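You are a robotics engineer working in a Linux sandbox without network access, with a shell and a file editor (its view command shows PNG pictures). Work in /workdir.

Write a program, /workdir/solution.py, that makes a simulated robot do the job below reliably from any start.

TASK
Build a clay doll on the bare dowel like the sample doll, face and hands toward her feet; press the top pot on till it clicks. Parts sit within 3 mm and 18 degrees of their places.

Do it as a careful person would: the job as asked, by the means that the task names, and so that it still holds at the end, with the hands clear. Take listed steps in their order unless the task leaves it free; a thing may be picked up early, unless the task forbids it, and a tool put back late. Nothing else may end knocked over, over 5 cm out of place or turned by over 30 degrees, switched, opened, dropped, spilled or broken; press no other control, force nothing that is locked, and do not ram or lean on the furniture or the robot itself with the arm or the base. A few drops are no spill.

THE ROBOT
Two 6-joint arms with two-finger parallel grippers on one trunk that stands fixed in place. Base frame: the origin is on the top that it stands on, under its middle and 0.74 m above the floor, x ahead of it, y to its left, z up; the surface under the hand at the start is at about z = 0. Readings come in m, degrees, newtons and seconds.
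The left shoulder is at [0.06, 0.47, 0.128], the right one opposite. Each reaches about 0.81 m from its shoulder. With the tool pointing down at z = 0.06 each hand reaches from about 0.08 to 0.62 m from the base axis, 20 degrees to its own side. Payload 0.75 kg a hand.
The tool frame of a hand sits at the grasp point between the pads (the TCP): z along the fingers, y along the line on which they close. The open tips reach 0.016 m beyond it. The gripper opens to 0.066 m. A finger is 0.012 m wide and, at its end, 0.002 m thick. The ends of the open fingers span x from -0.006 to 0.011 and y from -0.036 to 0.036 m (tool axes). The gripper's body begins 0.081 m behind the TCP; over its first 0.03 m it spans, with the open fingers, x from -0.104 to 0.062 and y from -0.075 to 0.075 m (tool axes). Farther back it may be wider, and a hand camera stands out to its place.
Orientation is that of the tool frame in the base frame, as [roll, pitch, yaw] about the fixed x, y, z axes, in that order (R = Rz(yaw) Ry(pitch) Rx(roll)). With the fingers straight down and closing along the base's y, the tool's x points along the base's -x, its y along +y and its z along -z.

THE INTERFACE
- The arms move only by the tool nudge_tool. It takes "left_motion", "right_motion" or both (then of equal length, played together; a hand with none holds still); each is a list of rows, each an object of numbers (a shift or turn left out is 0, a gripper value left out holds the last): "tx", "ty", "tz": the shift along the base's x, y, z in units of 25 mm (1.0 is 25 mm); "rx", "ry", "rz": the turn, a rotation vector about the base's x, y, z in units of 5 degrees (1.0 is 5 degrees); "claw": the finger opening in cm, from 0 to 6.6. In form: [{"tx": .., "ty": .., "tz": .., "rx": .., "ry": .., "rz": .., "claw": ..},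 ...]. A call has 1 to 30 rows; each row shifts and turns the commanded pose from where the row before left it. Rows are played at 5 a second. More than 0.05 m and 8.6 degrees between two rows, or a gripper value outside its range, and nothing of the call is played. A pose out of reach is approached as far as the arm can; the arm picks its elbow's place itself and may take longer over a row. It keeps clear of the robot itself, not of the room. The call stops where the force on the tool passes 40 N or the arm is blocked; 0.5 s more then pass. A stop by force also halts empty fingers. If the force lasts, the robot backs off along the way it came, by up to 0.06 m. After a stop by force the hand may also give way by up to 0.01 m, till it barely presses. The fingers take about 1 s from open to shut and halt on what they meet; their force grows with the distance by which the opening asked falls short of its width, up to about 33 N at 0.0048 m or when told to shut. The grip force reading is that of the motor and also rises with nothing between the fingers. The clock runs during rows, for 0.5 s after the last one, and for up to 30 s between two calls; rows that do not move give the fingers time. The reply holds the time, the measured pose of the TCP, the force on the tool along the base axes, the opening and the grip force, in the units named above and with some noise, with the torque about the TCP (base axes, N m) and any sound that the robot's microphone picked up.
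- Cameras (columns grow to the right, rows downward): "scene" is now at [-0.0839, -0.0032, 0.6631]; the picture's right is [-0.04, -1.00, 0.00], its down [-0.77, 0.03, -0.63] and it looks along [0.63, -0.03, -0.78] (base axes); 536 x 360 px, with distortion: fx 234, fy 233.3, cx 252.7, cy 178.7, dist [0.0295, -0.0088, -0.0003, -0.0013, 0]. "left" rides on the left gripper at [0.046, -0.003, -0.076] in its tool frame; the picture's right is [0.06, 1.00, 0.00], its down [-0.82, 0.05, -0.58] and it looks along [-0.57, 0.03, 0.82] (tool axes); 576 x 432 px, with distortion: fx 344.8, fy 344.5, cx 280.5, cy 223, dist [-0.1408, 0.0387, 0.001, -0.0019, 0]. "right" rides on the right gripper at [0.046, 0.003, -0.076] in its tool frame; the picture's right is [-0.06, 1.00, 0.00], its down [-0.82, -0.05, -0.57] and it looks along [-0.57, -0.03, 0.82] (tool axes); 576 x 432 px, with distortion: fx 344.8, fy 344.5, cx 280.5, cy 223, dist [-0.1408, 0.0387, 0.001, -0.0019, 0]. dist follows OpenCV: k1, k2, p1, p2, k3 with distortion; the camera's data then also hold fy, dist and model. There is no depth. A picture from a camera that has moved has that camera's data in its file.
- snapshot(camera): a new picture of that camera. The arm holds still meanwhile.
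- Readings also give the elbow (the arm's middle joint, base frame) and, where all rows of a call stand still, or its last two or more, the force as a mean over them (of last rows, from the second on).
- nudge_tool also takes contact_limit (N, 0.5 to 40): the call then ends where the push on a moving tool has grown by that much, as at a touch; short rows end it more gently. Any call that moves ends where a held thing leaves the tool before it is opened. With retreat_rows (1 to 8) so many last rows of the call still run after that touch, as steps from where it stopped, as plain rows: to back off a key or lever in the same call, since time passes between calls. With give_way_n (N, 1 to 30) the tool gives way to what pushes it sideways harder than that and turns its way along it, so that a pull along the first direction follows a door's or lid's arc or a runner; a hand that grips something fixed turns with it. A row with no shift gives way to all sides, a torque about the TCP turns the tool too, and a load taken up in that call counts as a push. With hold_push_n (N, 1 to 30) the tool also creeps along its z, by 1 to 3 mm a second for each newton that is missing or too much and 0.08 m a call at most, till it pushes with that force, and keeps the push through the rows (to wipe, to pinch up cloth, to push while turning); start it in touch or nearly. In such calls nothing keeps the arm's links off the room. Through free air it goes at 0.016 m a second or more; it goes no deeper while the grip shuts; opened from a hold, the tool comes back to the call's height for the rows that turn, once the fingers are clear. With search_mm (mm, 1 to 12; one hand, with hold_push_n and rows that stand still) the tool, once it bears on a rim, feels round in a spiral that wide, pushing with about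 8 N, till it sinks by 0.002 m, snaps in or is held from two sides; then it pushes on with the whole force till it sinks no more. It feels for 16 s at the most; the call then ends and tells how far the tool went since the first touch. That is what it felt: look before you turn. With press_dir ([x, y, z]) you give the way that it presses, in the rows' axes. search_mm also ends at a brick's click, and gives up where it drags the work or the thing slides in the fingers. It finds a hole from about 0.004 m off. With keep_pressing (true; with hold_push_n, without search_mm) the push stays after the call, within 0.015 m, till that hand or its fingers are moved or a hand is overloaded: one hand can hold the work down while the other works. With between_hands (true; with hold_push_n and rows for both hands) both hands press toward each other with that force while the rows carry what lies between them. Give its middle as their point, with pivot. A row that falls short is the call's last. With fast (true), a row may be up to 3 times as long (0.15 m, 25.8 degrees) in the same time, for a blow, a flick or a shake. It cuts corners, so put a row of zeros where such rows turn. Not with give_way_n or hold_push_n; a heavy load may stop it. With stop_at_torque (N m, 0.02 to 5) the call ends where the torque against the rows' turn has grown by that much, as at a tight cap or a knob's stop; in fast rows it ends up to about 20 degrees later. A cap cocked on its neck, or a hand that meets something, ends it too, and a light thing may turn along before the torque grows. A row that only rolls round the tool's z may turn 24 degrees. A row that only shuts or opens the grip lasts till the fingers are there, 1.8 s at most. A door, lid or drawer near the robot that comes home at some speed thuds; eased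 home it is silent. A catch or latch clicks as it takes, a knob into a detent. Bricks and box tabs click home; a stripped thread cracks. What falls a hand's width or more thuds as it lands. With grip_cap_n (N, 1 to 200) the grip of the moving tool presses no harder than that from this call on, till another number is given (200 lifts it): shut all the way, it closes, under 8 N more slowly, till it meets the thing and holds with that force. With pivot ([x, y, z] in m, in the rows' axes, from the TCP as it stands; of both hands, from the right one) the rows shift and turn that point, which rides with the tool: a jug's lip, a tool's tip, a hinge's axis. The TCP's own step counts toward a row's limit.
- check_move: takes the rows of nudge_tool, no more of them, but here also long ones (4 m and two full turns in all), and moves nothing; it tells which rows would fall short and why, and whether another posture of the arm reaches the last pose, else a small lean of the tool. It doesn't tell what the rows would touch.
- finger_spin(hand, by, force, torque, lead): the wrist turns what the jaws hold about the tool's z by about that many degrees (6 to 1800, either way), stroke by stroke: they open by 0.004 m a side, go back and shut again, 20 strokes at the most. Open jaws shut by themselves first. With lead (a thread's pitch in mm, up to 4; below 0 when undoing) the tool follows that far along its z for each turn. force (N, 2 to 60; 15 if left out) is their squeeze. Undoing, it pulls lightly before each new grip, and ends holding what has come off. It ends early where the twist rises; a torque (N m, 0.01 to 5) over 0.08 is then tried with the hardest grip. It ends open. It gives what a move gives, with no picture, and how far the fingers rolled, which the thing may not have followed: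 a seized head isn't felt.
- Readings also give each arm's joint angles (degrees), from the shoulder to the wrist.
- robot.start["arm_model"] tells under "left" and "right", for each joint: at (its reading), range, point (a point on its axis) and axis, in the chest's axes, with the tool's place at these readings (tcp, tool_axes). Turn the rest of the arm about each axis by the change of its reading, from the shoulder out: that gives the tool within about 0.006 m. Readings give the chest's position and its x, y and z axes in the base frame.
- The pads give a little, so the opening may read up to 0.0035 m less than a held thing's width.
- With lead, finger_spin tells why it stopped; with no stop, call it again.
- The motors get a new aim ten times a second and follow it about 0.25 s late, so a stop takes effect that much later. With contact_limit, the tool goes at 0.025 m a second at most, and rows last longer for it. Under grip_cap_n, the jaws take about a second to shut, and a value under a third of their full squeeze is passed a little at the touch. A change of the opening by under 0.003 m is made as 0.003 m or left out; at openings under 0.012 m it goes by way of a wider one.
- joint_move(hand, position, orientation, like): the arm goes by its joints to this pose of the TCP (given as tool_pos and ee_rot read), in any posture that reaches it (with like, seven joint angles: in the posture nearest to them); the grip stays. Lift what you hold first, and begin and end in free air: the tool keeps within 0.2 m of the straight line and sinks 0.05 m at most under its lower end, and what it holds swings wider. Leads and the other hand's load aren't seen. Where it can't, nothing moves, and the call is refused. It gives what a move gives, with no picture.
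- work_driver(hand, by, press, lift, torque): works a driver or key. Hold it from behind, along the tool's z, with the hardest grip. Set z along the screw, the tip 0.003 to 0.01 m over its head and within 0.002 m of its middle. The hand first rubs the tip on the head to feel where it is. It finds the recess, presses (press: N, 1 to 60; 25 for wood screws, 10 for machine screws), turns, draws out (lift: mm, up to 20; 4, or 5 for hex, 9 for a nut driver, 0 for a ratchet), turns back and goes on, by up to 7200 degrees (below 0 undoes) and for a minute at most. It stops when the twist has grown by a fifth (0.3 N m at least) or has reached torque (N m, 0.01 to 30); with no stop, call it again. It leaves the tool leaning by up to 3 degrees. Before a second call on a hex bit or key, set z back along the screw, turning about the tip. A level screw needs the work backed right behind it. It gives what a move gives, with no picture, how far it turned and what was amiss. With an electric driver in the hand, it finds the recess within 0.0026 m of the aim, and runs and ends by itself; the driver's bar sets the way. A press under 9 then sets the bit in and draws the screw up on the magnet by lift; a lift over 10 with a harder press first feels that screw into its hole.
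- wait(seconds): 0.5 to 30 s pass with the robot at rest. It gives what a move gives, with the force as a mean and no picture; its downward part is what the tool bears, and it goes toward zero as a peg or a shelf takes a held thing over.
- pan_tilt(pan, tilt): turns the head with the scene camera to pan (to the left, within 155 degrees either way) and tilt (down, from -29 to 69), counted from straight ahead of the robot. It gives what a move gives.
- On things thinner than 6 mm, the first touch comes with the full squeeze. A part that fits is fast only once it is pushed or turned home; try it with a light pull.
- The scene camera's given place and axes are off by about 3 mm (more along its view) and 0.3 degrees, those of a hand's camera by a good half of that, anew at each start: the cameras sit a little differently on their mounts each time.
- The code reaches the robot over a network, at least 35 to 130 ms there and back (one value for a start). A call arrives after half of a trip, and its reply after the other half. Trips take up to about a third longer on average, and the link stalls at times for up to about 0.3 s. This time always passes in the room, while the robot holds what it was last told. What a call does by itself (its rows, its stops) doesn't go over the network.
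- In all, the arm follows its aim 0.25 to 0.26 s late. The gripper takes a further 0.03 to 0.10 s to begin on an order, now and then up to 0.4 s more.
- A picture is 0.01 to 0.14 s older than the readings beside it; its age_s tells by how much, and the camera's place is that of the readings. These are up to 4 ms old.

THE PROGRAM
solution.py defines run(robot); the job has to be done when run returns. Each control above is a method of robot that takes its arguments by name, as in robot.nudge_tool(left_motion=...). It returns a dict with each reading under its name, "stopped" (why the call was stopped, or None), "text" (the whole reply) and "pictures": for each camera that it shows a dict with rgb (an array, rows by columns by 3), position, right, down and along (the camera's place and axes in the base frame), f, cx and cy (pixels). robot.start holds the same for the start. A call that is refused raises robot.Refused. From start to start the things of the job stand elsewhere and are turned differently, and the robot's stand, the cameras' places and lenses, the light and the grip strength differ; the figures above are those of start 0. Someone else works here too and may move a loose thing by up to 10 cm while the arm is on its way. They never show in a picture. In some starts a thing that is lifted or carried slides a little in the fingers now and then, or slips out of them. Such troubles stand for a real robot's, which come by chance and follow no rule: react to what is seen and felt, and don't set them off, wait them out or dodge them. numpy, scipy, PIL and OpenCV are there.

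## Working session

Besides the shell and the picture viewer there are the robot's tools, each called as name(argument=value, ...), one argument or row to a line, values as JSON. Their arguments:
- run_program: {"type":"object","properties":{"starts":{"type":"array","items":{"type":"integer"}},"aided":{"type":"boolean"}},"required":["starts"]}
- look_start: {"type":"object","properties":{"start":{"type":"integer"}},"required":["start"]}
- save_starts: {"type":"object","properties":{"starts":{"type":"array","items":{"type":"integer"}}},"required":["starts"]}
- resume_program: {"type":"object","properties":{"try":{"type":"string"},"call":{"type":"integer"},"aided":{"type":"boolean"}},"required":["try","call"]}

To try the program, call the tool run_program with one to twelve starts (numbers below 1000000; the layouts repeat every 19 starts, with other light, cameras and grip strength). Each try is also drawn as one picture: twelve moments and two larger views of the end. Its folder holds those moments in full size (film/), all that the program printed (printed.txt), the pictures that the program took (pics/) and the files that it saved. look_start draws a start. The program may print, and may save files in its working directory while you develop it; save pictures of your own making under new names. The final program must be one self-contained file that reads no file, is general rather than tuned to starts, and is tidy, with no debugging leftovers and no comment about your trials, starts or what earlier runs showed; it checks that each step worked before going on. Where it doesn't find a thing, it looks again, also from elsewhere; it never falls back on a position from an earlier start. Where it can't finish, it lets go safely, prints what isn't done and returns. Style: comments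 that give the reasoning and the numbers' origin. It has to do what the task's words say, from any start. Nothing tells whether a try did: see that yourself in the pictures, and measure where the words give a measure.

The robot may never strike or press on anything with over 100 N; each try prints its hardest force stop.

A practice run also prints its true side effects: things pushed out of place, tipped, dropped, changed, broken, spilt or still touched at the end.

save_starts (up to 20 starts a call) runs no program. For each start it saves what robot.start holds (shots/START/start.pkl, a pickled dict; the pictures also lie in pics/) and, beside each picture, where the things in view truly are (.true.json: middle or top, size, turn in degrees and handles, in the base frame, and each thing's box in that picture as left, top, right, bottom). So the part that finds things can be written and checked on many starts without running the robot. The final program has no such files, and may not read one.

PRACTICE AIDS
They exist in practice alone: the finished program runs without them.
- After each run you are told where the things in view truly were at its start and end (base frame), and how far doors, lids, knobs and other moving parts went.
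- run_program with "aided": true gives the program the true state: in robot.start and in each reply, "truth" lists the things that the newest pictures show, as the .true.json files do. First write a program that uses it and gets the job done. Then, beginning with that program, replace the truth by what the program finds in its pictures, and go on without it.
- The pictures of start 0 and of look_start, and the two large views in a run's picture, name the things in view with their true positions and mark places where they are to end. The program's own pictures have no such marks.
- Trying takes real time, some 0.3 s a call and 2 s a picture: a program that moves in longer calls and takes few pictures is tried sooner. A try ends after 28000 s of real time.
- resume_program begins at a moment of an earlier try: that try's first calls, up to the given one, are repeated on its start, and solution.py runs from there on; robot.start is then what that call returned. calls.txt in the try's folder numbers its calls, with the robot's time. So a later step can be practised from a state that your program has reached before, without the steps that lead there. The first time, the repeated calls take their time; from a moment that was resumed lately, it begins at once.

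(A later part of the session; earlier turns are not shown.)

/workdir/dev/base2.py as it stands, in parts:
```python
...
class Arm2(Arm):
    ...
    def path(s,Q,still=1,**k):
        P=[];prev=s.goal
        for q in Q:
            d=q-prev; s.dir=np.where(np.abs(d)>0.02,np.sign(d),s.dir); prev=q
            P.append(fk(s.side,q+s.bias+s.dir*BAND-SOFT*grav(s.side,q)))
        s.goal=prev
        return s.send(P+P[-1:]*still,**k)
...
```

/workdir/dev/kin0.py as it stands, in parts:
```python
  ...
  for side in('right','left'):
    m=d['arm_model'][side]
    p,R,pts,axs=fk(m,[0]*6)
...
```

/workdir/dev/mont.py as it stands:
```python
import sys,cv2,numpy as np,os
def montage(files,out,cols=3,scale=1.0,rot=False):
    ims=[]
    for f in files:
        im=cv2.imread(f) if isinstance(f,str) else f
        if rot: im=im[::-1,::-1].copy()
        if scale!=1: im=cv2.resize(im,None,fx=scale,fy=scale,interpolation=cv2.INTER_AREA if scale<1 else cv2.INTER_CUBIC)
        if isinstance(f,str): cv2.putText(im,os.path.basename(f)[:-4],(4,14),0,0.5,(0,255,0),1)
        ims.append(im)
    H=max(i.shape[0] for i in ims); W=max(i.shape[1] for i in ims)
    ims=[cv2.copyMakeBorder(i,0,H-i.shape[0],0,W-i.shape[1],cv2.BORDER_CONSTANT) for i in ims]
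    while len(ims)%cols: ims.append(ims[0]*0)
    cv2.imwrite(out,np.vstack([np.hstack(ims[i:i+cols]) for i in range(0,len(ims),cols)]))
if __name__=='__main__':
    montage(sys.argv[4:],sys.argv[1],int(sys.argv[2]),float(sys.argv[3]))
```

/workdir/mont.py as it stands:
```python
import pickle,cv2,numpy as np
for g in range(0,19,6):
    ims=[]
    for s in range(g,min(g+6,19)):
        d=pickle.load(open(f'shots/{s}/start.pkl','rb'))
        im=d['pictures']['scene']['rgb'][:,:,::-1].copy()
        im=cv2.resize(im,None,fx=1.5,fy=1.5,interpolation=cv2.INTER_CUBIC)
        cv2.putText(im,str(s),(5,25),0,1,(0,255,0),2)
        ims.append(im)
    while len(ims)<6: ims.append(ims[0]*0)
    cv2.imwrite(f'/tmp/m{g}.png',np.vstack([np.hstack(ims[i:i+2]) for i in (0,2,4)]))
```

View /tmp/a.png

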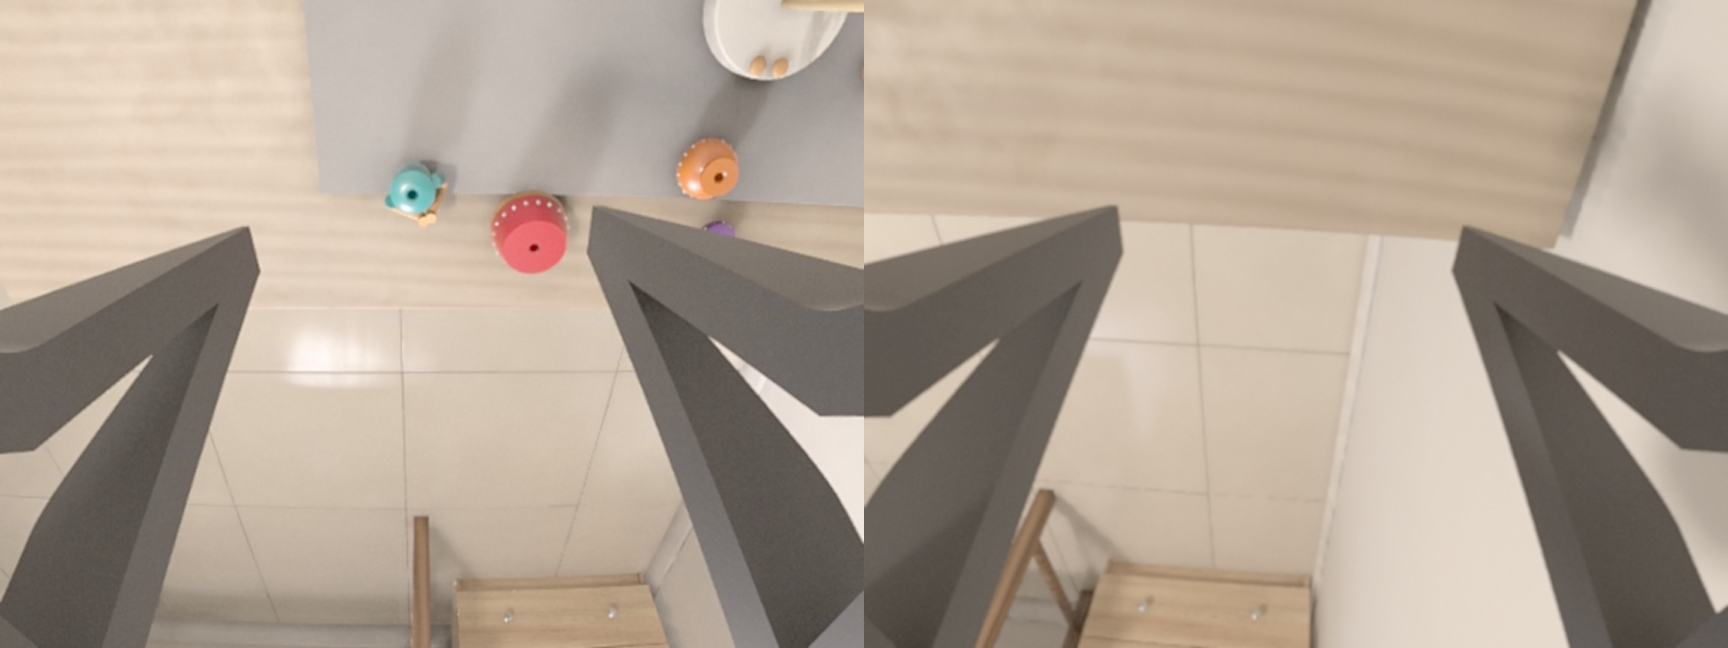

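```bash
mkdir -p /workdir/src; cd /workdir/src; cat > a_geometry.py <<'E'
import cv2
import numpy as np
from scipy.spatial.transform import Rotation

MM = 0.001
DEG = np.pi / 180


# ---------------------------------------------------------------------------------- geometry
# A pose is a 4 x 4 matrix.  Lengths are in metres and angles in radians unless marked.

def turn(axis, angle):
    """Pose(s) that turn about the x (0), y (1) or z (2) axis."""
    c, s = np.cos(angle), np.sin(angle)
    i, j = (axis + 1) % 3, (axis + 2) % 3
    T = np.zeros(np.shape(angle) + (4, 4))
    T[..., axis, axis] = T[..., 3, 3] = 1
    T[..., i, i], T[..., i, j], T[..., j, i], T[..., j, j] = c, -s, s, c
    return T


def shift(x, y, z):
    T = np.eye(4)
    T[:3, 3] = x, y, z
    return T


def pose_of(position, axes):
    T = shift(*position)
    T[:3, :3] = axes
    return T


def apply(T, points):
    return points @ np.swapaxes(T[..., :3, :3], -1, -2) + T[..., None, :3, 3]


def moved(T, step):
    """T shifted by step[:3] and turned about its own origin by the rotation vector step[3:]."""
    return pose_of(T[:3, 3] + step[:3], cv2.Rodrigues(np.array(step[3:], float))[0] @ T[:3, :3])


def step_to(A, B):
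    """The step for which moved(A, step) is B."""
    return np.r_[B[:3, 3] - A[:3, 3], Rotation.from_matrix(B[:3, :3] @ A[:3, :3].T).as_rotvec()]


def raised(T, height):
    return shift(0, 0, height) @ T


def bearing(vector):
    return np.arctan2(vector[1], vector[0])


def tilt_of(T):
    return np.arccos(np.clip(T[2, 2], -1, 1))


def wrapped(angle):
    return (angle + np.pi) % (2 * np.pi) - np.pi


def pointing(heading, pitch):
    """Tool axes for fingers that point along `heading`, `pitch` below level, camera underneath."""
    return turn(2, heading) @ turn(1, np.pi / 2 + pitch)


inv = np.linalg.inv
norm = np.linalg.norm


# -------------------------------------------------------------------------------- kinematics
# Link lengths and joint ranges are those of robot.start["arm_model"], with the ranges drawn in
# by a few degrees.  Both arms are described with the same sense of turning.

SHOULDERS = {"right": shift(0.06, -0.47, 0.128), "left": shift(0.06, 0.47, 0.128)}
UPPER_ARM, FOREARM, HAND = (0.0595, 0, 0.3), 0.3, 0.1997
JOINTS_LOW = np.array([-165, -95, 25, -160, 14, -160]) * DEG    # joint 5 stays off its singular zero
JOINTS_HIGH = np.array([165, 64, 165, 160, 118, 160]) * DEG


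def links(side, q):
    """Poses of the elbow, the wrist and the tool for joint angles q (..., 6)."""
    q = np.moveaxis(q, -1, 0)
    elbow = SHOULDERS[side] @ turn(2, q[0]) @ turn(1, q[1]) @ shift(*UPPER_ARM)
    wrist = elbow @ turn(1, q[2]) @ shift(0, 0, FOREARM)
    tool = wrist @ turn(2, q[3]) @ turn(1, q[4]) @ turn(2, q[5]) @ shift(0, 0, HAND)
    return elbow, wrist, tool


def joints_for(side, T):
    """Joint angles (elbow up, joint 5 positive) for tool poses (..., 4, 4); NaN out of reach."""
    x, y, z = np.moveaxis(T[..., :3, 3] - HAND * T[..., :3, 2] - SHOULDERS[side][:3, 3], -1, 0)
    out, upper, kink = np.hypot(x, y), norm(UPPER_ARM), np.arctan2(UPPER_ARM[0], UPPER_ARM[2])
    cosine = (out ** 2 + z ** 2 - upper ** 2 - FOREARM ** 2) / (2 * upper * FOREARM)
    bend = np.arccos(np.where(np.abs(cosine) <= 1, cosine, np.nan))
    q1, q3 = np.arctan2(y, x), bend + kink
    q2 = np.arctan2(out, z) - np.arctan2(FOREARM * np.sin(bend), upper + FOREARM * np.cos(bend)) - kink
    M = turn(1, -q2 - q3) @ turn(2, -q1) @ T
    return np.stack([q1, q2, q3, np.arctan2(M[..., 1, 2], M[..., 0, 2]),
                     np.arccos(np.clip(M[..., 2, 2], -1, 1)), np.arctan2(M[..., 2, 1], -M[..., 2, 0])], -1)
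E
cat > b_shapes.py <<'E'


# ------------------------------------------------------------------------------------ shapes
# Every thing is a list of convex, evenly coloured pieces.  Its origin is the middle of its
# underside, z is the dowel's direction and x the way the doll faces.  The numbers are in mm:
# overall sizes as listed for the things, profiles fitted to close-ups of them.

class Piece:
    def __init__(self, colour, points, facing=None):
        self.colour, self.points, self.facing = colour, np.array(points, float) * MM, facing
        self.centre = (self.points.min(0) + self.points.max(0)) / 2


def rings(profile, count=48):
    a = np.arange(count) * 2 * np.pi / count
    return np.vstack([np.c_[r * np.cos(a), r * np.sin(a), np.full(count, z)] for r, z in profile])


def lathe(colour, *profile):
    """A turned body through the given (radius, height) pairs."""
    return Piece(colour, rings(profile))


def disc(colour, radius, z, facing=1):
    """A flat face, seen only from above (facing 1) or from below (-1)."""
    return Piece(colour, rings([(radius, z)]), facing)


def ball(colour, centre, radii):
    a = np.linspace(0, np.pi, 13)
    return Piece(colour, centre + rings(zip(np.sin(a), np.cos(a)), 24) * radii)


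def rod(colour, start, end, radius):
    axis = np.subtract(end, start)
    axes = Rotation.align_vectors([axis], [[0, 0, 1]])[0]
    return Piece(colour, start + axes.apply(rings([(radius, 0), (radius, norm(axis))], 16)))


def mirrored(*pieces):
    return list(pieces) + [Piece(p.colour, p.points * [1, -1, 1] / MM) for p in pieces]


def ends(colour, bottom_radius, top_radius, height, hole=4.2):
    """The flat top and underside of a part, each with the mouth of the bore."""
    return [disc(colour, top_radius, height), disc("black", hole, height + 0.05),
            disc(colour, bottom_radius, 0, -1), disc("black", hole, -0.05, -1)]


def face(half_angle, *profile):
    a = np.linspace(-half_angle, half_angle, 9) * DEG
    return Piece("tan", [(r * np.cos(t), r * np.sin(t), z) for r, z in profile for t in a])


SHAPES = {
    "skirt": [lathe("red", (28.5, 5), (27.8, 12), (26, 22), (22.5, 34)),
              lathe("gold", (28.5, 0), (28.5, 5)), *ends("red", 28.5, 22.5, 34)],
    "frill": [lathe("yellow", (24, 7), (22.3, 14), (20, 19), (16.5, 24), (12, 28)),
              lathe("green", (24.3, 4), (24, 7)), lathe("yellow", (24, 0), (24.3, 4)),
              *ends("yellow", 24, 12, 28)],
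    "bodice": [lathe("teal", (12.5, 0), (13.5, 10), (14.5, 20), (15, 28), (14.5, 31), (7, 36)),
               *mirrored(rod("teal", (0, 16, 28), (3, 20, 18), 5), rod("tan", (3, 20, 18), (6, 22, 11), 3.5),
                         rod("tan", (6, 22, 11), (24, 2, 20), 3.5)),
               ball("tan", (24, 0, 26), (4, 5, 7)), *ends("teal", 12.5, 7, 36)],
    "necklace": [lathe("gold", (10.5, 0), (11.5, 1.5), (11.5, 7.5), (10.5, 9)), *ends("gold", 10.5, 10.5, 9)],
    "head": [lathe("black", (10, 0), (14.5, 4), (17.5, 9), (19, 14), (19.5, 18), (19, 22), (17.5, 27), (14.5, 32), (11, 36)),
             ball("black", (-24.5, 0, 20), (8, 8, 8)),
             face(55, (14.5, 4), (17.5, 9), (19, 14), (19.5, 18), (19, 22), (17.5, 26)), *ends("tan", 10, 11, 36)],
    "pad": [lathe("purple", (14, 0), (15, 1.5), (15, 7.5), (14, 9)), *ends("purple", 14, 14, 9)],
    "large pot": [lathe("orange", (12, 0), (17, 3), (20, 7), (21.5, 13), (20, 19), (17, 23), (12, 26)),
                  lathe("orange", (12, 26), (14, 32)), *ends("orange", 12, 14, 32)],
    "small pot": [lathe("green", (8, 0), (12, 3), (14.3, 6.5), (15, 10), (14.3, 13.5), (12, 17), (8.5, 20)),
                  lathe("green", (8.5, 20), (10.5, 25)), disc("green", 10.5, 25), disc("green", 7.5, 25.05),
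                  disc("green", 8, 0, -1), disc("black", 4, -0.05, -1)],
}
ORDER = list(SHAPES)                                    # as on the sample, from the bottom up
HEIGHTS = dict(zip(ORDER, np.array([34, 28, 36, 9, 36, 9, 32, 25]) * MM))
BASE_HEIGHT, DOWEL_TOP = 16 * MM, 213 * MM              # above the underside of the stand
SEATS = dict(zip(ORDER, BASE_HEIGHT + np.cumsum([0] + list(HEIGHTS.values()))))
BOARD = np.array([190, 600, 9]) * MM

BASE = [lathe("white", (45, 0), (45, 16)), disc("white", 45, 16), *mirrored(ball("tan", (36, 6.5, 18), (6, 4.5, 2.5)))]


def bare_stand(covered):
    """The stand with the part of its dowel that shows above the height `covered`."""
    return BASE + [Piece("wood", rings([(3, z) for z in np.linspace(covered / MM, 212, 12)] + [(2, 213)], 24))]


SHAPES["stand"] = bare_stand(BASE_HEIGHT)
SHAPES["sample"] = BASE + [Piece(p.colour, (p.points + [0, 0, SEATS[name]]) / MM)
                           for name in ORDER for p in SHAPES[name] if p.facing is None]
SHAPES["board"] = [Piece("grey", [(x, y, 9) for x in np.linspace(-95, 95, 11) for y in np.linspace(-300, 300, 31)])]

# One finger in the tool frame, its pad at y = 0: the outline that the hand's own camera sees.
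FINGER = np.array([(4.7, 0, 16), (-4.7, 0, 16), (4.7, 2, 16), (-4.7, 2, 16),
                   (26, 8, -45), (-26, 8, -45), (26, 25, -45), (-26, 25, -45)], float)


def fingers(opening):
    return mirrored(Piece("black", FINGER + [0, opening / 2 / MM, 0]))


class Thing:
    """A shape at a pose.  `give` says how far (x, y, z, and about x, y, z) a fit may move it from `home`."""

    def __init__(self, name, pose, give=None, pieces=None):
        self.name, self.pieces = name, pieces or SHAPES[name]
        self.pose = self.home = pose
        self.give = give

    @property
    def centre(self):
        return self.pose[:3, 3] + self.pose[:3, 2] * HEIGHTS.get(self.name, 0) / 2


def leeway(sideways, up, tilt, yaw):
    """Standard deviations of a pose, from mm and degrees."""
    return np.array([sideways * MM, sideways * MM, up * MM, tilt * DEG, tilt * DEG, yaw * DEG])


STANDING, LOOSE = leeway(20, 0.2, 0.2, 30), leeway(10, 10, 15, 30)
E
cat > c_vision.py <<'E'


# ------------------------------------------------------------------------------------ vision
# Hue and its spread (degrees) and the saturation from which a colour counts, read from pictures
# that were balanced on the grey board.  The bare table has hue 36 and saturation 0.22.
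HUES = {"red": (358, 9, 0.30), "orange": (19, 5, 0.55), "tan": (28, 5, 0.34), "wood": (35, 5, 0.24),
        "gold": (43, 5, 0.32), "yellow": (49, 6, 0.58), "green": (130, 22, 0.26), "teal": (182, 16, 0.26),
        "purple": (270, 22, 0.22)}
TABLE_TINT = np.array([1.20, 1.09, 0.94])               # the table's colour over the board's


def ramp(x, start, end):
    return np.clip((x - start) / (end - start), 0, 1)


def likeness(hsv, colour):
    """How well each pixel fits a named colour, from 0 to 1."""
    hue, saturation, value = hsv[..., 0], hsv[..., 1], hsv[..., 2]
    if colour == "black":
        return ramp(value, 0.6, 0.3)
    if colour == "grey":
        return ramp(saturation, 0.18, 0.08) * ramp(value, 0.3, 0.5)
    if colour == "white":
        return ramp(saturation, 0.24, 0.14) * ramp(value, 0.6, 1.6)
    middle, spread, least = HUES[colour]
    off = (hue - middle + 180) % 360 - 180
    return np.exp(-0.5 * (off / spread) ** 2) * ramp(saturation, least - 0.08, least + 0.08)


class View:
    """One undistorted picture, the pose of its camera and the things that stood before it."""

    def __init__(self, picture, tint):
        height, width = picture["rgb"].shape[:2]
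        self.f = picture["f"]
        self.size = np.array([width + 80, height + 60])         # room for the straightened corners
        self.middle = np.array([picture["cx"] + 40, picture["cy"] + 30])
        lens = np.array([[self.f, 0, picture["cx"]], [0, picture.get("fy", self.f), picture["cy"]], [0, 0, 1]])
        ideal = np.array([[self.f, 0, self.middle[0]], [0, self.f, self.middle[1]], [0, 0, 1]])
        u, v = cv2.initUndistortRectifyMap(lens, np.array(picture.get("dist", np.zeros(5))), None, ideal,
                                           tuple(self.size), cv2.CV_32FC1)
        self.inside = (u > 2) & (u < width - 3) & (v > 2) & (v < height - 3)
        smooth = cv2.GaussianBlur(picture["rgb"].astype(np.float32), (0, 0), 0.6)
        self.rgb = cv2.remap(smooth, u, v, cv2.INTER_CUBIC, borderMode=cv2.BORDER_REPLICATE).clip(1, None)
        self.balance(tint)
        self.told = pose_of(picture["position"], Rotation.from_matrix(
            np.transpose([picture[axis] for axis in ("right", "down", "along")])).as_matrix())
        self.arm, self.q, self.hand, self.things = None, None, None, []
        self.slack, self.give = np.zeros(6), leeway(3, 3, 0.3, 0.3)    # the scene camera's stated error

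    def balance(self, tint):
        self.rgb /= np.float32(tint)
        self.hsv = cv2.cvtColor(self.rgb, cv2.COLOR_RGB2HSV)

    @property
    def pose(self):
        return moved(self.arm.tool_at(self.q) @ self.arm.mount if self.arm else self.told, self.slack)

    def pixels(self, local):
        return self.middle + self.f * local[..., :2] / np.maximum(local[..., 2:], 1e-3)

    def project(self, points):
        return self.pixels(apply(inv(self.pose), points))

    def lookup(self, image, uv, outside):
        u, v = np.moveaxis(np.clip(np.round(uv), 0, self.size - 1).astype(int), -1, 0)
        return np.where(self.inside[v, u], image[v, u], outside)

    def paint(self, things):
        """Draw the things from far to near, and the camera's own fingers over them.

        Returns, for each pixel, the index of the piece that shows there (-1: none), and for each
        piece (thing, piece, corners of its outline in the thing's frame, the same in the camera's).
        """
        to_camera, found = inv(self.pose), []
        placed = [(thing, to_camera @ thing.pose) for thing in things]
        if self.hand and self.hand not in things:
            placed.append((self.hand, inv(self.arm.mount)))
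        for thing, T in placed:
            for piece in thing.pieces:
                centre = T[:3, :3] @ piece.centre + T[:3, 3]
                if piece.facing and piece.facing * (T[:3, 2] @ centre) >= 0:
                    continue
                local = apply(T, piece.points)
                ahead = np.flatnonzero(local[:, 2] > 0.01)
                uv = self.pixels(local[ahead]).astype(np.float32)
                if len(uv) < 3 or (uv.max(0) < 0).any() or (uv.min(0) > self.size).any():
                    continue
                hull = ahead[cv2.convexHull(uv, returnPoints=False)[:, 0]]
                distance = {"board": np.inf, "fingers": 0}.get(thing.name, norm(centre))
                found.append((distance, (thing, piece, piece.points[hull], local[hull])))
        drawn = [entry for _, entry in sorted(found, key=lambda pair: -pair[0])]
        index = np.full(self.inside.shape, -1, np.int16)
        for k, (_, _, _, local) in enumerate(drawn):
            cv2.fillConvexPoly(index, np.round(self.pixels(local) * 8).astype(np.int32), k, shift=3)
        return index, drawn

    def outline(self, index, k, corners, local):
        """Points spaced along the visible outline of piece k: model point, pixel, outward normal."""
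        uv = self.pixels(local)
        sides = np.roll(uv, -1, 0) - uv
        lengths = norm(sides, axis=1) + 1e-9
        run = np.r_[0, np.cumsum(lengths)]
        along = np.arange(1.5, run[-1], np.clip(run[-1] / 60, 3, 7))
        a = np.searchsorted(run, along) - 1
        b, t = (a + 1) % len(uv), ((along - run[a]) / lengths[a])[:, None]
        at, normal = uv[a] + t * sides[a], sides[a, ::-1] * [1, -1] / lengths[a, None]
        t = t * local[a, 2:] / (t * local[a, 2:] + (1 - t) * local[b, 2:])      # perspective
        shows = (self.lookup(index, at - 1.2 * normal, -1) == k) & (self.lookup(index, at + 3 * normal, k + 1) <= k)
        return (corners[a] + t * (corners[b] - corners[a]))[shows], at[shows], normal[shows]

    def find_edges(self, at, normal, colour, reach):
        """Look along each normal for the sharpest change, preferring one at which `colour` ends.

        Returns the offsets in pixels and a weight for each (0: no edge there).
        """
        s = np.arange(-reach - 2.5, reach + 2.6, 0.5)
        grid = (at[:, None] + normal[:, None] * s[:, None]).astype(np.float32)
        rgb = cv2.remap(self.rgb, grid[..., 0], grid[..., 1], cv2.INTER_LINEAR, borderMode=cv2.BORDER_REPLICATE)
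        like = likeness(cv2.cvtColor(rgb, cv2.COLOR_RGB2HSV), colour)
        ending = np.clip(like[:, :-10] + like[:, 2:-8] - like[:, 8:-2] - like[:, 10:], 0, 2) / 2
        change = norm(rgb[:, 2:] - rgb[:, :-2], axis=2) / (rgb.mean((1, 2))[:, None] + 0.2)
        before, here, after, s = change[:, 3:-5], change[:, 4:-4], change[:, 5:-3], s[5:-5]
        merit = np.sqrt(here) * (ending + 0.2) * np.exp(-0.5 * (s / reach) ** 2)
        merit *= (here >= before) & (here > after) & (here > 0.03)
        best = np.arange(len(at)), merit.argmax(1)
        vertex = 0.25 * (before - after)[best] / np.minimum((before - 2 * here + after)[best], -1e-6)
        weight = (merit[best] > 0) * ramp(here[best], 0.02, 0.12) * (0.4 + 0.6 * ramp(ending[best], 0, 0.5))
        return s[best[1]] + np.clip(vertex, -0.5, 0.5), weight

    def sightings(self, wanted, reach):
        """Edges of the wanted things: for each, rows of model point, plane through the camera, weight."""
        index, drawn = self.paint(self.things)
        rows = {}
        for k, (thing, piece, corners, local) in enumerate(drawn):
            if thing in wanted:
                points, at, normal = self.outline(index, k, corners, local)
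                if len(points):
                    offset, weight = self.find_edges(at, normal, piece.colour, reach)
                    plane = np.c_[normal, -(((at - self.middle) * normal).sum(1) + offset) / self.f]
                    rows.setdefault(thing, []).append(np.c_[points, plane, weight])
        return {thing: np.vstack(found) for thing, found in rows.items()}


def misfit(view, camera, thing, rows):
    """Distances in pixels from model points to their edges, and their gradients in space."""
    points = apply(thing.pose, rows[:, :3])
    rays = points - camera[:3, 3]
    gradient = rows[:, 3:6] @ camera[:3, :3].T * (view.f / (rays @ camera[:3, 2]))[:, None]
    error = (gradient * rays).sum(1)
    return error, gradient - np.outer(error / (rays @ camera[:3, 2]), camera[:3, 2]), points


def adjust(views, things, reaches, arm=None):
    """Move the things, the cameras (within their slack) and an arm's errors till the outlines fit.

    Edges are sought within each of `reaches` pixels in turn.  The fit is Gauss-Newton with Cauchy
    weights, so that shadows, glare and whatever hides a thing count for little.  Returns for each
    thing the share of its outline that lies within a pixel of an edge.
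    """
    column = {key: 6 * k for k, key in enumerate(things + views)}
    last = 6 * len(column)
    give = np.concatenate([key.give for key in column] + ([ARM_GIVE] if arm else []))
    for reach in reaches:
        seen = [(view, view.sightings(things, reach)) for view in views]
        for scale in (reach / 2, reach / 3, reach / 4):
            state = np.concatenate([step_to(t.home, t.pose) for t in things] + [v.slack for v in views]
                                   + ([arm.errors] if arm else []))
            hessian, slope = np.diag(give ** -2.0), state / give ** 2
            tally = {thing: np.array([0, 1e-9]) for thing in things}
            for view, found in seen:
                camera, with_arm = view.pose, arm is not None and view.arm is arm
                sway = arm.camera_sway(view.q) if with_arm else None
                for thing, rows in found.items():
                    error, gradient, points = misfit(view, camera, thing, rows)
                    tally[thing] += np.sum((np.abs(error) < 1) & (rows[:, 6] > 0.2)), len(rows)
                    by_camera = -np.c_[gradient, np.cross(points - camera[:3, 3], gradient)]
                    J = np.c_[gradient, np.cross(points - thing.pose[:3, 3], gradient), by_camera]
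                    used = np.r_[column[thing]:column[thing] + 6, column[view]:column[view] + 6]
                    if with_arm:
                        J, used = np.c_[J, by_camera @ sway], np.r_[used, last:len(give)]
                    # Edges are good to half a pixel, but neighbours err alike: at most 40 count in full.
                    weight = rows[:, 6] / (1 + (error / scale) ** 2) * min(1, 40 / len(rows)) / 0.5 ** 2
                    hessian[np.ix_(used, used)] += J.T @ (J * weight[:, None])
                    slope[used] += J.T @ (weight * error)
            step = -np.linalg.solve(hessian, slope)
            for thing in things:
                thing.pose = moved(thing.pose, step[column[thing]:][:6])
            for view in views:
                view.slack = view.slack + step[column[view]:][:6]
            if arm:
                arm.errors = arm.errors + step[last:]
    return {thing: good / count for thing, (good, count) in tally.items()}


# --------------------------------------------------------------------------------- detection
GRID = np.stack(np.meshgrid(np.arange(-0.05, 0.70, 0.003), np.arange(-0.55, 0.55, 0.003)), -1).reshape(-1, 2)


def spot_scores(view, colour, points, radius, hidden=None):
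    """For each point: how much better a blob of that radius there fits the colour than its surroundings.

    NaN where the point is out of the picture or mostly hidden.
    """
    shows = np.float32(view.inside if hidden is None else view.inside & ~hidden)
    sums = cv2.integral(np.dstack([likeness(view.hsv, colour) * shows, shows]), sdepth=cv2.CV_64F)
    local = apply(inv(view.pose), points)
    uv, size = view.pixels(local) + 0.5, view.f * radius / np.maximum(local[:, 2:], 0.03)

    def box(half):
        (u0, v0), (u1, v1) = (np.clip(np.round(uv + s * half), 0, view.size).astype(int).T for s in (-1, 1))
        return sums[v1, u1] - sums[v0, u1] - sums[v1, u0] + sums[v0, u0]

    inner = box(0.8 * size)
    outer = box(1.7 * size) - box(1.15 * size)
    score = inner[:, 0] / (inner[:, 1] + 1) - outer[:, 0] / (outer[:, 1] + 1)
    return np.where(inner[:, 1] > 0.5 * (1.6 * size[:, 0]) ** 2, score, np.nan)


def find_board(view):
    """The board's pose: the rectangle of its size that is greyest against its surroundings."""
    cell, best = 0.005, (-np.inf, None)
    steps = np.arange(-110, 111) * cell
    plan = np.dstack([*np.meshgrid(steps, steps, indexing="ij"), np.zeros((221, 221))])
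    grey, inner = likeness(view.hsv, "grey"), np.round(BOARD[1::-1] / cell).astype(int)
    for yaw in np.arange(-90, 90, 1.5) * DEG:
        frame = shift(0.3, 0, BOARD[2]) @ turn(2, yaw)
        seen = np.float32(view.lookup(grey, view.project(apply(frame, plan)), 0))
        score = 2 * cv2.boxFilter(seen, -1, tuple(inner), normalize=False) \
            - cv2.boxFilter(seen, -1, tuple(inner + 10), normalize=False)
        if score.max() > best[0]:
            best = score.max(), frame @ shift(*plan.reshape(-1, 3)[score.argmax()]) @ shift(0, 0, -BOARD[2])
    return best[1]


def median_colour(view, points, hidden=None):
    uv = view.project(points)
    shows = view.lookup(view.inside if hidden is None else ~hidden, uv, False)
    u, v = np.round(uv[shows]).astype(int).T
    return np.median(view.rgb[v, u], 0) if len(u) > 20 else None
E
cat > ../dev/lib.py <<'E'
import pickle,json,os,sys,glob,time
sys.path.insert(0,'/workdir/dev')
for _f in sorted(glob.glob('/workdir/src/[a-y]_*.py')): exec(compile(open(_f).read(),_f,'exec'))
from mont import montage
np.set_printoptions(precision=2,suppress=True,linewidth=200)
TN={'doll skirt':'skirt','doll frill':'frill','doll bodice':'bodice','doll necklace':'necklace','doll head':'head','pot pad':'pad','large water pot':'large pot','small water pot':'small pot','doll stand':'stand','sample doll':'sample','narrow project board':'board'}
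def truth(T):
    o={}
    for t in T:
        n=TN.get(t['name'])
        if n is None: continue
        R=turn(2,(t['yaw']-90)*DEG); off={'head':-.0065,'bodice':.0065,'sample':.0025}.get(n,0)
        c=np.array(t['centre'])-R[:3,0]*off; c[2]=t['foot_top_z'][0] if t['tilt']<2 else c[2]-HEIGHTS.get(n,0)/2
        o[n]=Thing(n,shift(*c)@R,STANDING); o[n].tilt=t['tilt']
    return o
def picture(v,s=1,gamma=.8): return cv2.resize((255*np.clip(v.rgb[:,:,::-1]/2.2,0,1)**gamma).astype('u1'),None,fx=s,fy=s,interpolation=cv2.INTER_CUBIC)
def overlay(v,s=1.5,things=None,crop=None,flip=True,pad=25):
    im=picture(v,s); index,drawn=v.paint(v.things if things is None else things); box=[]
    for k,(t,p,c,l) in enumerate(drawn):
        _,at,n=v.outline(index,k,c,l)
        if crop is not None and (t is crop or t.name==crop): box.append(v.pixels(l))
        for u in at: cv2.circle(im,(int((u[0]+.5)*s*16-8),int((u[1]+.5)*s*16-8)),10,(0,255,0) if p.colour not in('green','teal') else (255,0,255),-1,cv2.LINE_AA,4)
    if crop is not None:
        if not box: return None
        b=np.vstack(box); a=np.clip((b.min(0)-pad)*s,0,None).astype(int); b=np.clip((b.max(0)+pad)*s,0,None).astype(int); im=im[a[1]:b[1],a[0]:b[0]]
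        if im.size==0: return None
    return im[::-1,::-1].copy() if flip and v.arm else im
E
cat > ../dev/t_detect.py <<'E'
exec(open('/workdir/dev/lib.py').read())
RAD={'skirt':28,'frill':23,'bodice':17,'necklace':12,'head':20,'pad':15,'large pot':21,'small pot':15}
for s in sorted(int(s) for s in os.listdir('shots')):
    st=pickle.load(open(f'shots/{s}/start.pkl','rb')); T=truth(json.load(open(f'shots/{s}/pics/000_scene.true.json'))['things'])
    t0=time.time()
    v=View(st['pictures']['scene'],np.ones(3))
    near=np.c_[GRID,np.zeros(len(GRID))][(GRID[:,0]<.35)&(abs(GRID[:,1])<.35)]
    v.balance(median_colour(v,near[::7])); 
    c=v.lookup(v.hsv[...,0]*0+v.rgb[...,0]/v.rgb[...,2],v.project(near[::7]),np.nan); w=near[::7][c>np.nanpercentile(c,65)]
    v.balance(median_colour(v,w)/TABLE_TINT)
    B=find_board(v); v.balance(median_colour(v,apply(B,SHAPES['board'][0].points*[.9,.9,1])))
    on=lambda g:np.where((abs(apply(inv(B),np.c_[g,0*g[:,0]])[:,:2])<BOARD[:2]/2).all(1),BOARD[2],0); Z=on(GRID)
    sc=np.nan_to_num(sum(spot_scores(v,SHAPES[n][0].colour,np.c_[GRID,Z+SEATS[n]+HEIGHTS[n]/2],RAD[n]*MM) for n in ('skirt','frill','bodice','large pot','small pot')),nan=-1)
    k=sc.argmax(); sample=Thing('sample',shift(*GRID[k],Z[k])); out=[('sample',sc[k],sample)]; things=[sample]
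    for n in ['stand','skirt','frill','large pot','small pot','pad','bodice','head','necklace']:
        hid=cv2.dilate(np.uint8(v.paint(things)[0]>=0),np.ones((5,5),'u1'))>0
        if n=='stand': sc=spot_scores(v,'white',np.c_[GRID,Z+.014],.042,hid)
        else:
            P=np.c_[GRID,Z+HEIGHTS[n]/2]; sc=spot_scores(v,SHAPES[n][0].colour,P,RAD[n]*MM,hid)
            if n=='head': b=spot_scores(v,'tan',P,RAD[n]*MM,hid); sc=2*np.sqrt(sc.clip(0)*b.clip(0))
        sc=np.nan_to_num(sc,nan=-1); k=sc.argmax(); t=Thing(n,shift(*GRID[k],Z[k])); things.append(t)
        out.append((n,sc[k],t,sc[norm(GRID-GRID[k],axis=1)>.05].max()))
    print(s,'%.1fs'%(time.time()-t0),(B[:2,3]-T['sample'].pose[:2,3]-[.04,-.235])*1000,'%.0f'%(bearing(B[:,0])/DEG),' '.join('%s %.2f/%.2f %2.0f'%(o[0][:3],o[1],o[3] if len(o)>3 else 0,norm(o[2].pose[:2,3]-T[o[0]].pose[:2,3])*1000 if o[0] in T else -1) for o in out))
E
cd ..; python3 dev/t_detect.py
```

```text
0 0.8s [-338.45 -754.18] 26 sam 2.40/0.00 11 sta 0.30/0.25 546 ski 0.46/0.09  9 fri 0.92/0.01  6 lar 0.81/0.00 11 sma 0.76/0.06 10 pad 0.91/0.07 17 bod 0.71/0.01 16 hea 0.89/0.27  5 nec 0.57/0.11 11
1 0.8s [487.02 497.95] -80 sam 2.63/0.00  7 sta 0.23/0.21  5 ski 0.60/0.07  4 fri 0.90/0.06  5 lar 0.84/0.03  9 sma 0.73/0.08  2 pad 0.74/0.04  7 bod 0.91/0.01  8 hea 0.79/0.29  5 nec 0.82/0.41  5
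2 0.7s [285.5 620. ] 0 sam 2.19/0.00  4 sta 0.21/0.19 291 ski 0.76/0.07  4 fri 0.95/0.01  5 lar 0.88/0.05  5 sma 0.80/0.07  3 pad 0.95/0.06  7 bod 0.80/0.01  6 hea 1.05/0.25 10 nec 0.67/0.18  4
3 0.8s [486.02 547.95] -80 sam 2.67/0.00  9 sta 0.51/0.17  8 ski 0.92/0.06  7 fri 0.94/0.03  7 lar 0.92/0.06 15 sma 0.80/0.10  9 pad 0.89/0.05  8 bod 0.88/0.00  8 hea 0.65/0.64  3 nec 0.74/0.17 16
4 0.8s [ 9.5 -0. ] 0 sam 2.77/0.00  2 sta 0.66/0.53  3 ski 0.86/0.07 15 fri 0.91/0.04  5 lar 0.87/0.04  6 sma 0.81/0.06  7 pad 0.87/0.02  8 bod 0.94/0.00 14 hea 0.91/0.43  5 nec 0.75/0.16 12
5 0.8s [292.91 479.46] -2 sam 2.57/0.00 11 sta 0.55/0.21  1 ski 0.93/0.06 16 fri 0.95/0.02  2 lar 0.90/0.04  7 sma 0.91/0.08  5 pad 0.86/0.04 10 bod 0.83/0.00 12 hea 0.90/0.60 13 nec 0.87/0.15  9
6 0.8s [-358.31 -747.02] 24 sam 2.63/0.00  2 sta 0.46/0.22  5 ski 0.83/0.12  4 fri 0.91/0.02  3 lar 0.78/0.02  4 sma 0.72/0.03  4 pad 0.87/0.06  4 bod 0.36/0.02 14 hea 1.00/0.36 12 nec 0.62/0.25  3
7 0.8s [289.5  80. ] 0 sam 2.64/0.00  6 sta 0.35/0.31 475 ski 0.60/0.07  6 fri 0.91/0.02  1 lar 0.85/0.08  8 sma 0.73/0.02  8 pad 0.94/0.07  5 bod 0.76/0.01 15 hea 0.89/0.49  5 nec 0.69/0.26  9
8 0.9s [289.5 485. ] 0 sam 2.39/0.00  5 sta 0.68/0.37  6 ski 0.81/0.06  5 fri 0.93/0.02  2 lar 0.88/0.02  6 sma 0.69/0.02  8 pad 0.83/0.06  4 bod 0.73/0.02  7 hea 0.67/0.32  8 nec 0.72/0.25  7
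9 0.8s [277.36 455.26] 4 sam 2.58/0.00  4 sta 0.23/0.22 332 ski 0.94/0.06  6 fri 0.67/0.02  2 lar 0.87/0.01  4 sma 0.83/0.06  8 pad 0.54/0.04  7 bod 0.82/0.00  4 hea 0.97/0.38  7 nec 0.85/0.08  8
10 0.8s [  4.5 -55. ] 0 sam 2.25/0.00  2 sta 0.58/0.57  4 ski 0.93/0.07 14 fri 0.87/0.03  6 lar 0.78/0.01  4 sma 0.72/0.10  8 pad 0.96/0.03  8 bod 0.79/0.01  5 hea 0.79/0.33  3 nec 0.78/0.12  7
11 0.7s [296.27   9.28] 7 sam 2.21/0.00 11 sta 0.30/0.29 563 ski 0.94/0.09  9 fri 0.83/0.02 10 lar 0.82/0.00  7 sma 0.74/0.02  9 pad 0.94/0.04  6 bod 0.75/0.05 11 hea 0.65/0.20  5 nec 0.82/0.04  8
12 0.7s [494.5 385. ] -90 sam 2.42/0.00  5 sta 0.65/0.24 -1 ski 0.85/0.08 14 fri 0.90/0.03  8 lar 0.83/0.01 13 sma 0.51/0.04 16 pad 0.88/0.06 17 bod 0.73/0.01 24 hea 0.91/0.56 11 nec 0.91/0.00  9
13 0.8s [4.5 0. ] 0 sam 2.72/0.00  5 sta 0.67/0.59  9 ski 0.92/0.07  6 fri 0.90/0.03  4 lar 0.85/0.02  3 sma 0.77/0.07  2 pad 0.86/0.04  3 bod 0.85/0.01  5 hea 0.80/0.37  4 nec 0.89/0.10  2
14 0.8s [9.5 0. ] 0 sam 2.65/0.00  6 sta 0.71/0.60 598 ski 0.90/0.22 11 fri 0.94/0.01  4 lar 0.74/0.05  6 sma 0.37/0.06 10 pad 0.92/0.06  7 bod 0.70/0.01 19 hea 0.71/0.57 704 nec 0.80/0.14  9
15 0.8s [270.27 536.26] 3 sam 2.84/0.00  4 sta 0.50/0.32  5 ski 0.94/0.07  3 fri 0.93/0.01  8 lar 0.89/0.03  4 sma 0.83/0.07  5 pad 0.86/0.06 10 bod 0.80/0.00  4 hea 1.10/0.43 15 nec 0.72/0.16  4
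16 0.7s [472.13 363.94] -56 sam 2.50/0.00  6 sta 0.61/0.40 10 ski 0.86/0.06 10 fri 0.78/0.05  6 lar 0.84/0.06 10 sma 0.83/0.05  9 pad 0.84/0.05  7 bod 0.77/0.01 11 hea 0.85/0.53  3 nec 0.85/0.30 13
17 0.8s [275.26 586.52] 3 sam 2.61/0.00  7 sta 0.33/0.22 11 ski 0.66/0.03  8 fri 0.89/0.02  8 lar 0.76/0.01 16 sma 0.79/0.07  6 pad 0.96/0.04  4 bod 0.92/0.00 18 hea 1.06/0.26  6 nec 0.86/0.16 12
18 0.8s [483.97 465.85] -88 sam 2.55/0.00  3 sta 0.62/0.24 -1 ski 0.94/0.05  5 fri 0.93/0.02  1 lar 0.82/0.04  4 sma 0.82/0.06  2 pad 0.92/0.04  3 bod 0.88/0.00 11 hea 0.84/0.31  3 nec 0.83/0.10  6
19 0.8s [467.37 -27.51] 86 sam 2.79/0.00  9 sta 0.39/0.35 370 ski 0.29/0.10  9 fri 0.89/0.02  4 lar 0.85/0.02  7 sma 0.67/0.04  4 pad 0.88/0.06 13 bod 0.66/0.01 12 hea 0.69/0.36  4 nec 0.56/0.11 14
20 0.8s [ 4.5 -0. ] 0 sam 2.39/0.00  3 sta 0.59/0.54  6 ski 0.68/0.07  3 fri 0.91/0.02  2 lar 0.95/0.03  7 sma 0.80/0.05  4 pad 0.86/0.03  1 bod 0.92/0.01  5 hea 0.76/0.41  3 nec 0.88/0.30  5
21 0.8s [484.95 463.08] 88 sam 2.47/0.00  3 sta 0.29/0.21  3 ski 0.90/0.08  4 fri 0.94/0.02  4 lar 0.90/0.08  7 sma 0.72/0.08  1 pad 0.93/0.04  7 bod 0.67/0.00  7 hea 1.07/0.43  7 nec 0.78/0.28  9
22 0.8s [280.5 150. ] 0 sam 2.65/0.00  2 sta 0.64/0.21 -1 ski 0.89/0.04  3 fri 0.83/0.01  2 lar 0.84/0.01  1 sma 0.76/0.05  3 pad 0.84/0.04  1 bod 0.75/0.01  4 hea 0.77/0.34  6 nec 0.52/0.04  1
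23 0.8s [ 9.5 -5. ] 0 sam 2.14/0.00  2 sta 0.67/0.50 448 ski 0.43/0.05  8 fri 0.83/0.02  4 lar 0.77/0.02  6 sma 0.71/0.07  2 pad 0.73/0.03  5 bod 0.95/0.00 12 hea 0.75/0.42  4 nec 0.83/0.33  0
24 0.8s [479.72 538.5 ] -74 sam 2.70/0.00  5 sta 0.34/0.26  6 ski 0.95/0.06  8 fri 0.94/0.02  7 lar 0.85/0.04  7 sma 0.86/0.09  9 pad 0.91/0.05  5 bod 0.83/0.00 17 hea 0.73/0.31  1 nec 0.91/0.11 10
25 0.8s [ 4.5 -0. ] 0 sam 2.72/0.00  2 sta 0.61/0.50 514 ski 0.93/0.05  8 fri 0.93/0.06  5 lar 0.84/0.02  2 sma 0.84/0.08  6 pad 0.52/0.03  9 bod 0.40/0.01  9 hea 0.92/0.45  1 nec 0.72/0.19  3
26 0.8s [492.36 398.03] -86 sam 2.86/0.00 10 sta 0.58/0.24 12 ski 0.85/0.07 15 fri 0.92/0.03  7 lar 0.88/0.01 15 sma 0.88/0.05 12 pad 0.89/0.04  9 bod 0.89/0.00 18 hea 1.02/0.32  4 nec 0.75/0.21 13
27 0.8s [-184.14 -763.2 ] 26 sam 2.49/0.00  7 sta 0.28/0.19 17 ski 0.83/0.04  4 fri 0.77/0.02  8 lar 0.76/0.01  9 sma 0.78/0.06  3 pad 0.93/0.06  5 bod 0.80/0.01  5 hea 0.80/0.55 14 nec 0.82/0.12 10
28 0.7s [-293.75 -745.15] 26 sam 2.75/0.00  7 sta 0.20/0.19 469 ski 0.92/0.08  3 fri 0.67/0.02  8 lar 0.84/0.06  7 sma 0.79/0.06 12 pad 0.81/0.06  9 bod 0.78/0.01  7 hea 0.86/0.48  2 nec 0.45/0.21  8
29 0.8s [14.5 -0. ] 0 sam 2.84/0.00  8 sta 0.63/0.50 317 ski 0.93/0.06 20 fri 0.94/0.04  5 lar 0.78/0.03  8 sma 0.59/0.12 12 pad 0.96/0.02 14 bod 0.85/0.00 15 hea 0.85/0.58 12 nec 0.87/0.38 15
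30 0.8s [279.5 475. ] 0 sam 2.45/0.00  5 sta 0.49/0.18  8 ski 0.92/0.07  2 fri 0.86/0.02  3 lar 0.86/0.03  1 sma 0.82/0.07  4 pad 0.92/0.07  4 bod 0.90/0.00  5 hea 0.74/0.48 11 nec 0.89/0.10  3
31 0.7s [485.   538.57] -86 sam 2.35/0.00  5 sta 0.55/0.18 -1 ski 0.92/0.07  8 fri 0.93/0.04  4 lar 0.90/0.03  6 sma 0.59/0.06  7 pad 0.94/0.04  6 bod 0.84/0.00 13 hea 0.91/0.38  1 nec 0.90/0.10  2
32 0.8s [4.5 5. ] 0 sam 2.67/0.00  3 sta 0.61/0.49  6 ski 0.84/0.04  6 fri 0.92/0.03  8 lar 0.82/0.01  4 sma 0.62/0.07  5 pad 0.80/0.03  9 bod 0.88/0.01 13 hea 0.88/0.28 10 nec 0.70/0.19  9
33 0.7s [4.5 5. ] 0 sam 2.60/0.00  6 sta 0.62/0.62  7 ski 0.87/0.18  7 fri 0.92/0.03  8 lar 0.83/0.04  2 sma 0.46/0.06  2 pad 0.90/0.05  2 bod 0.64/0.01 12 hea 0.54/0.01  2 nec 0.85/0.13  3
34 0.7s [275.26 536.52] 3 sam 2.57/0.00  7 sta 0.52/0.33  1 ski 0.91/0.07  8 fri 0.94/0.04  4 lar 0.90/0.04  7 sma 0.83/0.09  6 pad 0.90/0.04  8 bod 0.75/0.01 17 hea 1.01/0.37  5 nec 0.77/0.47 12
35 0.9s [281.52  44.61] -2 sam 2.43/0.00  2 sta 0.62/0.30 10 ski 0.85/0.07  2 fri 0.70/0.03  4 lar 0.85/0.01  1 sma 0.76/0.03  3 pad 0.79/0.06  3 bod 0.75/0.01  1 hea 0.85/0.12  8 nec 0.76/0.03  5
36 0.7s [ 464.83 -177.23] -88 sam 2.47/0.00  5 sta 0.52/0.45 11 ski 0.44/0.07  7 fri 0.91/0.01  8 lar 0.88/0.06  9 sma 0.61/0.08  4 pad 0.94/0.07  2 bod 0.79/0.02 11 hea 0.95/0.50  6 nec 0.43/0.27  6
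37 0.6s [284.5 180. ] 0 sam 2.56/0.00  6 sta 0.60/0.24 -1 ski 0.64/0.07  4 fri 0.91/0.03  6 lar 0.87/0.04  8 sma 0.75/0.28  5 pad 0.90/0.06  8 bod 0.78/0.01  7 hea 0.91/0.21  5 nec 0.77/0.09  8
44 0.6s [-0.5 -5. ] 0 sam 2.80/0.00  2 sta 0.65/0.53 10 ski 0.90/0.06  9 fri 0.85/0.03  1 lar 0.87/0.07  3 sma 0.87/0.11  5 pad 0.86/0.04  6 bod 0.37/0.00 10 hea 0.77/0.58  3 nec 0.82/0.28  1
```

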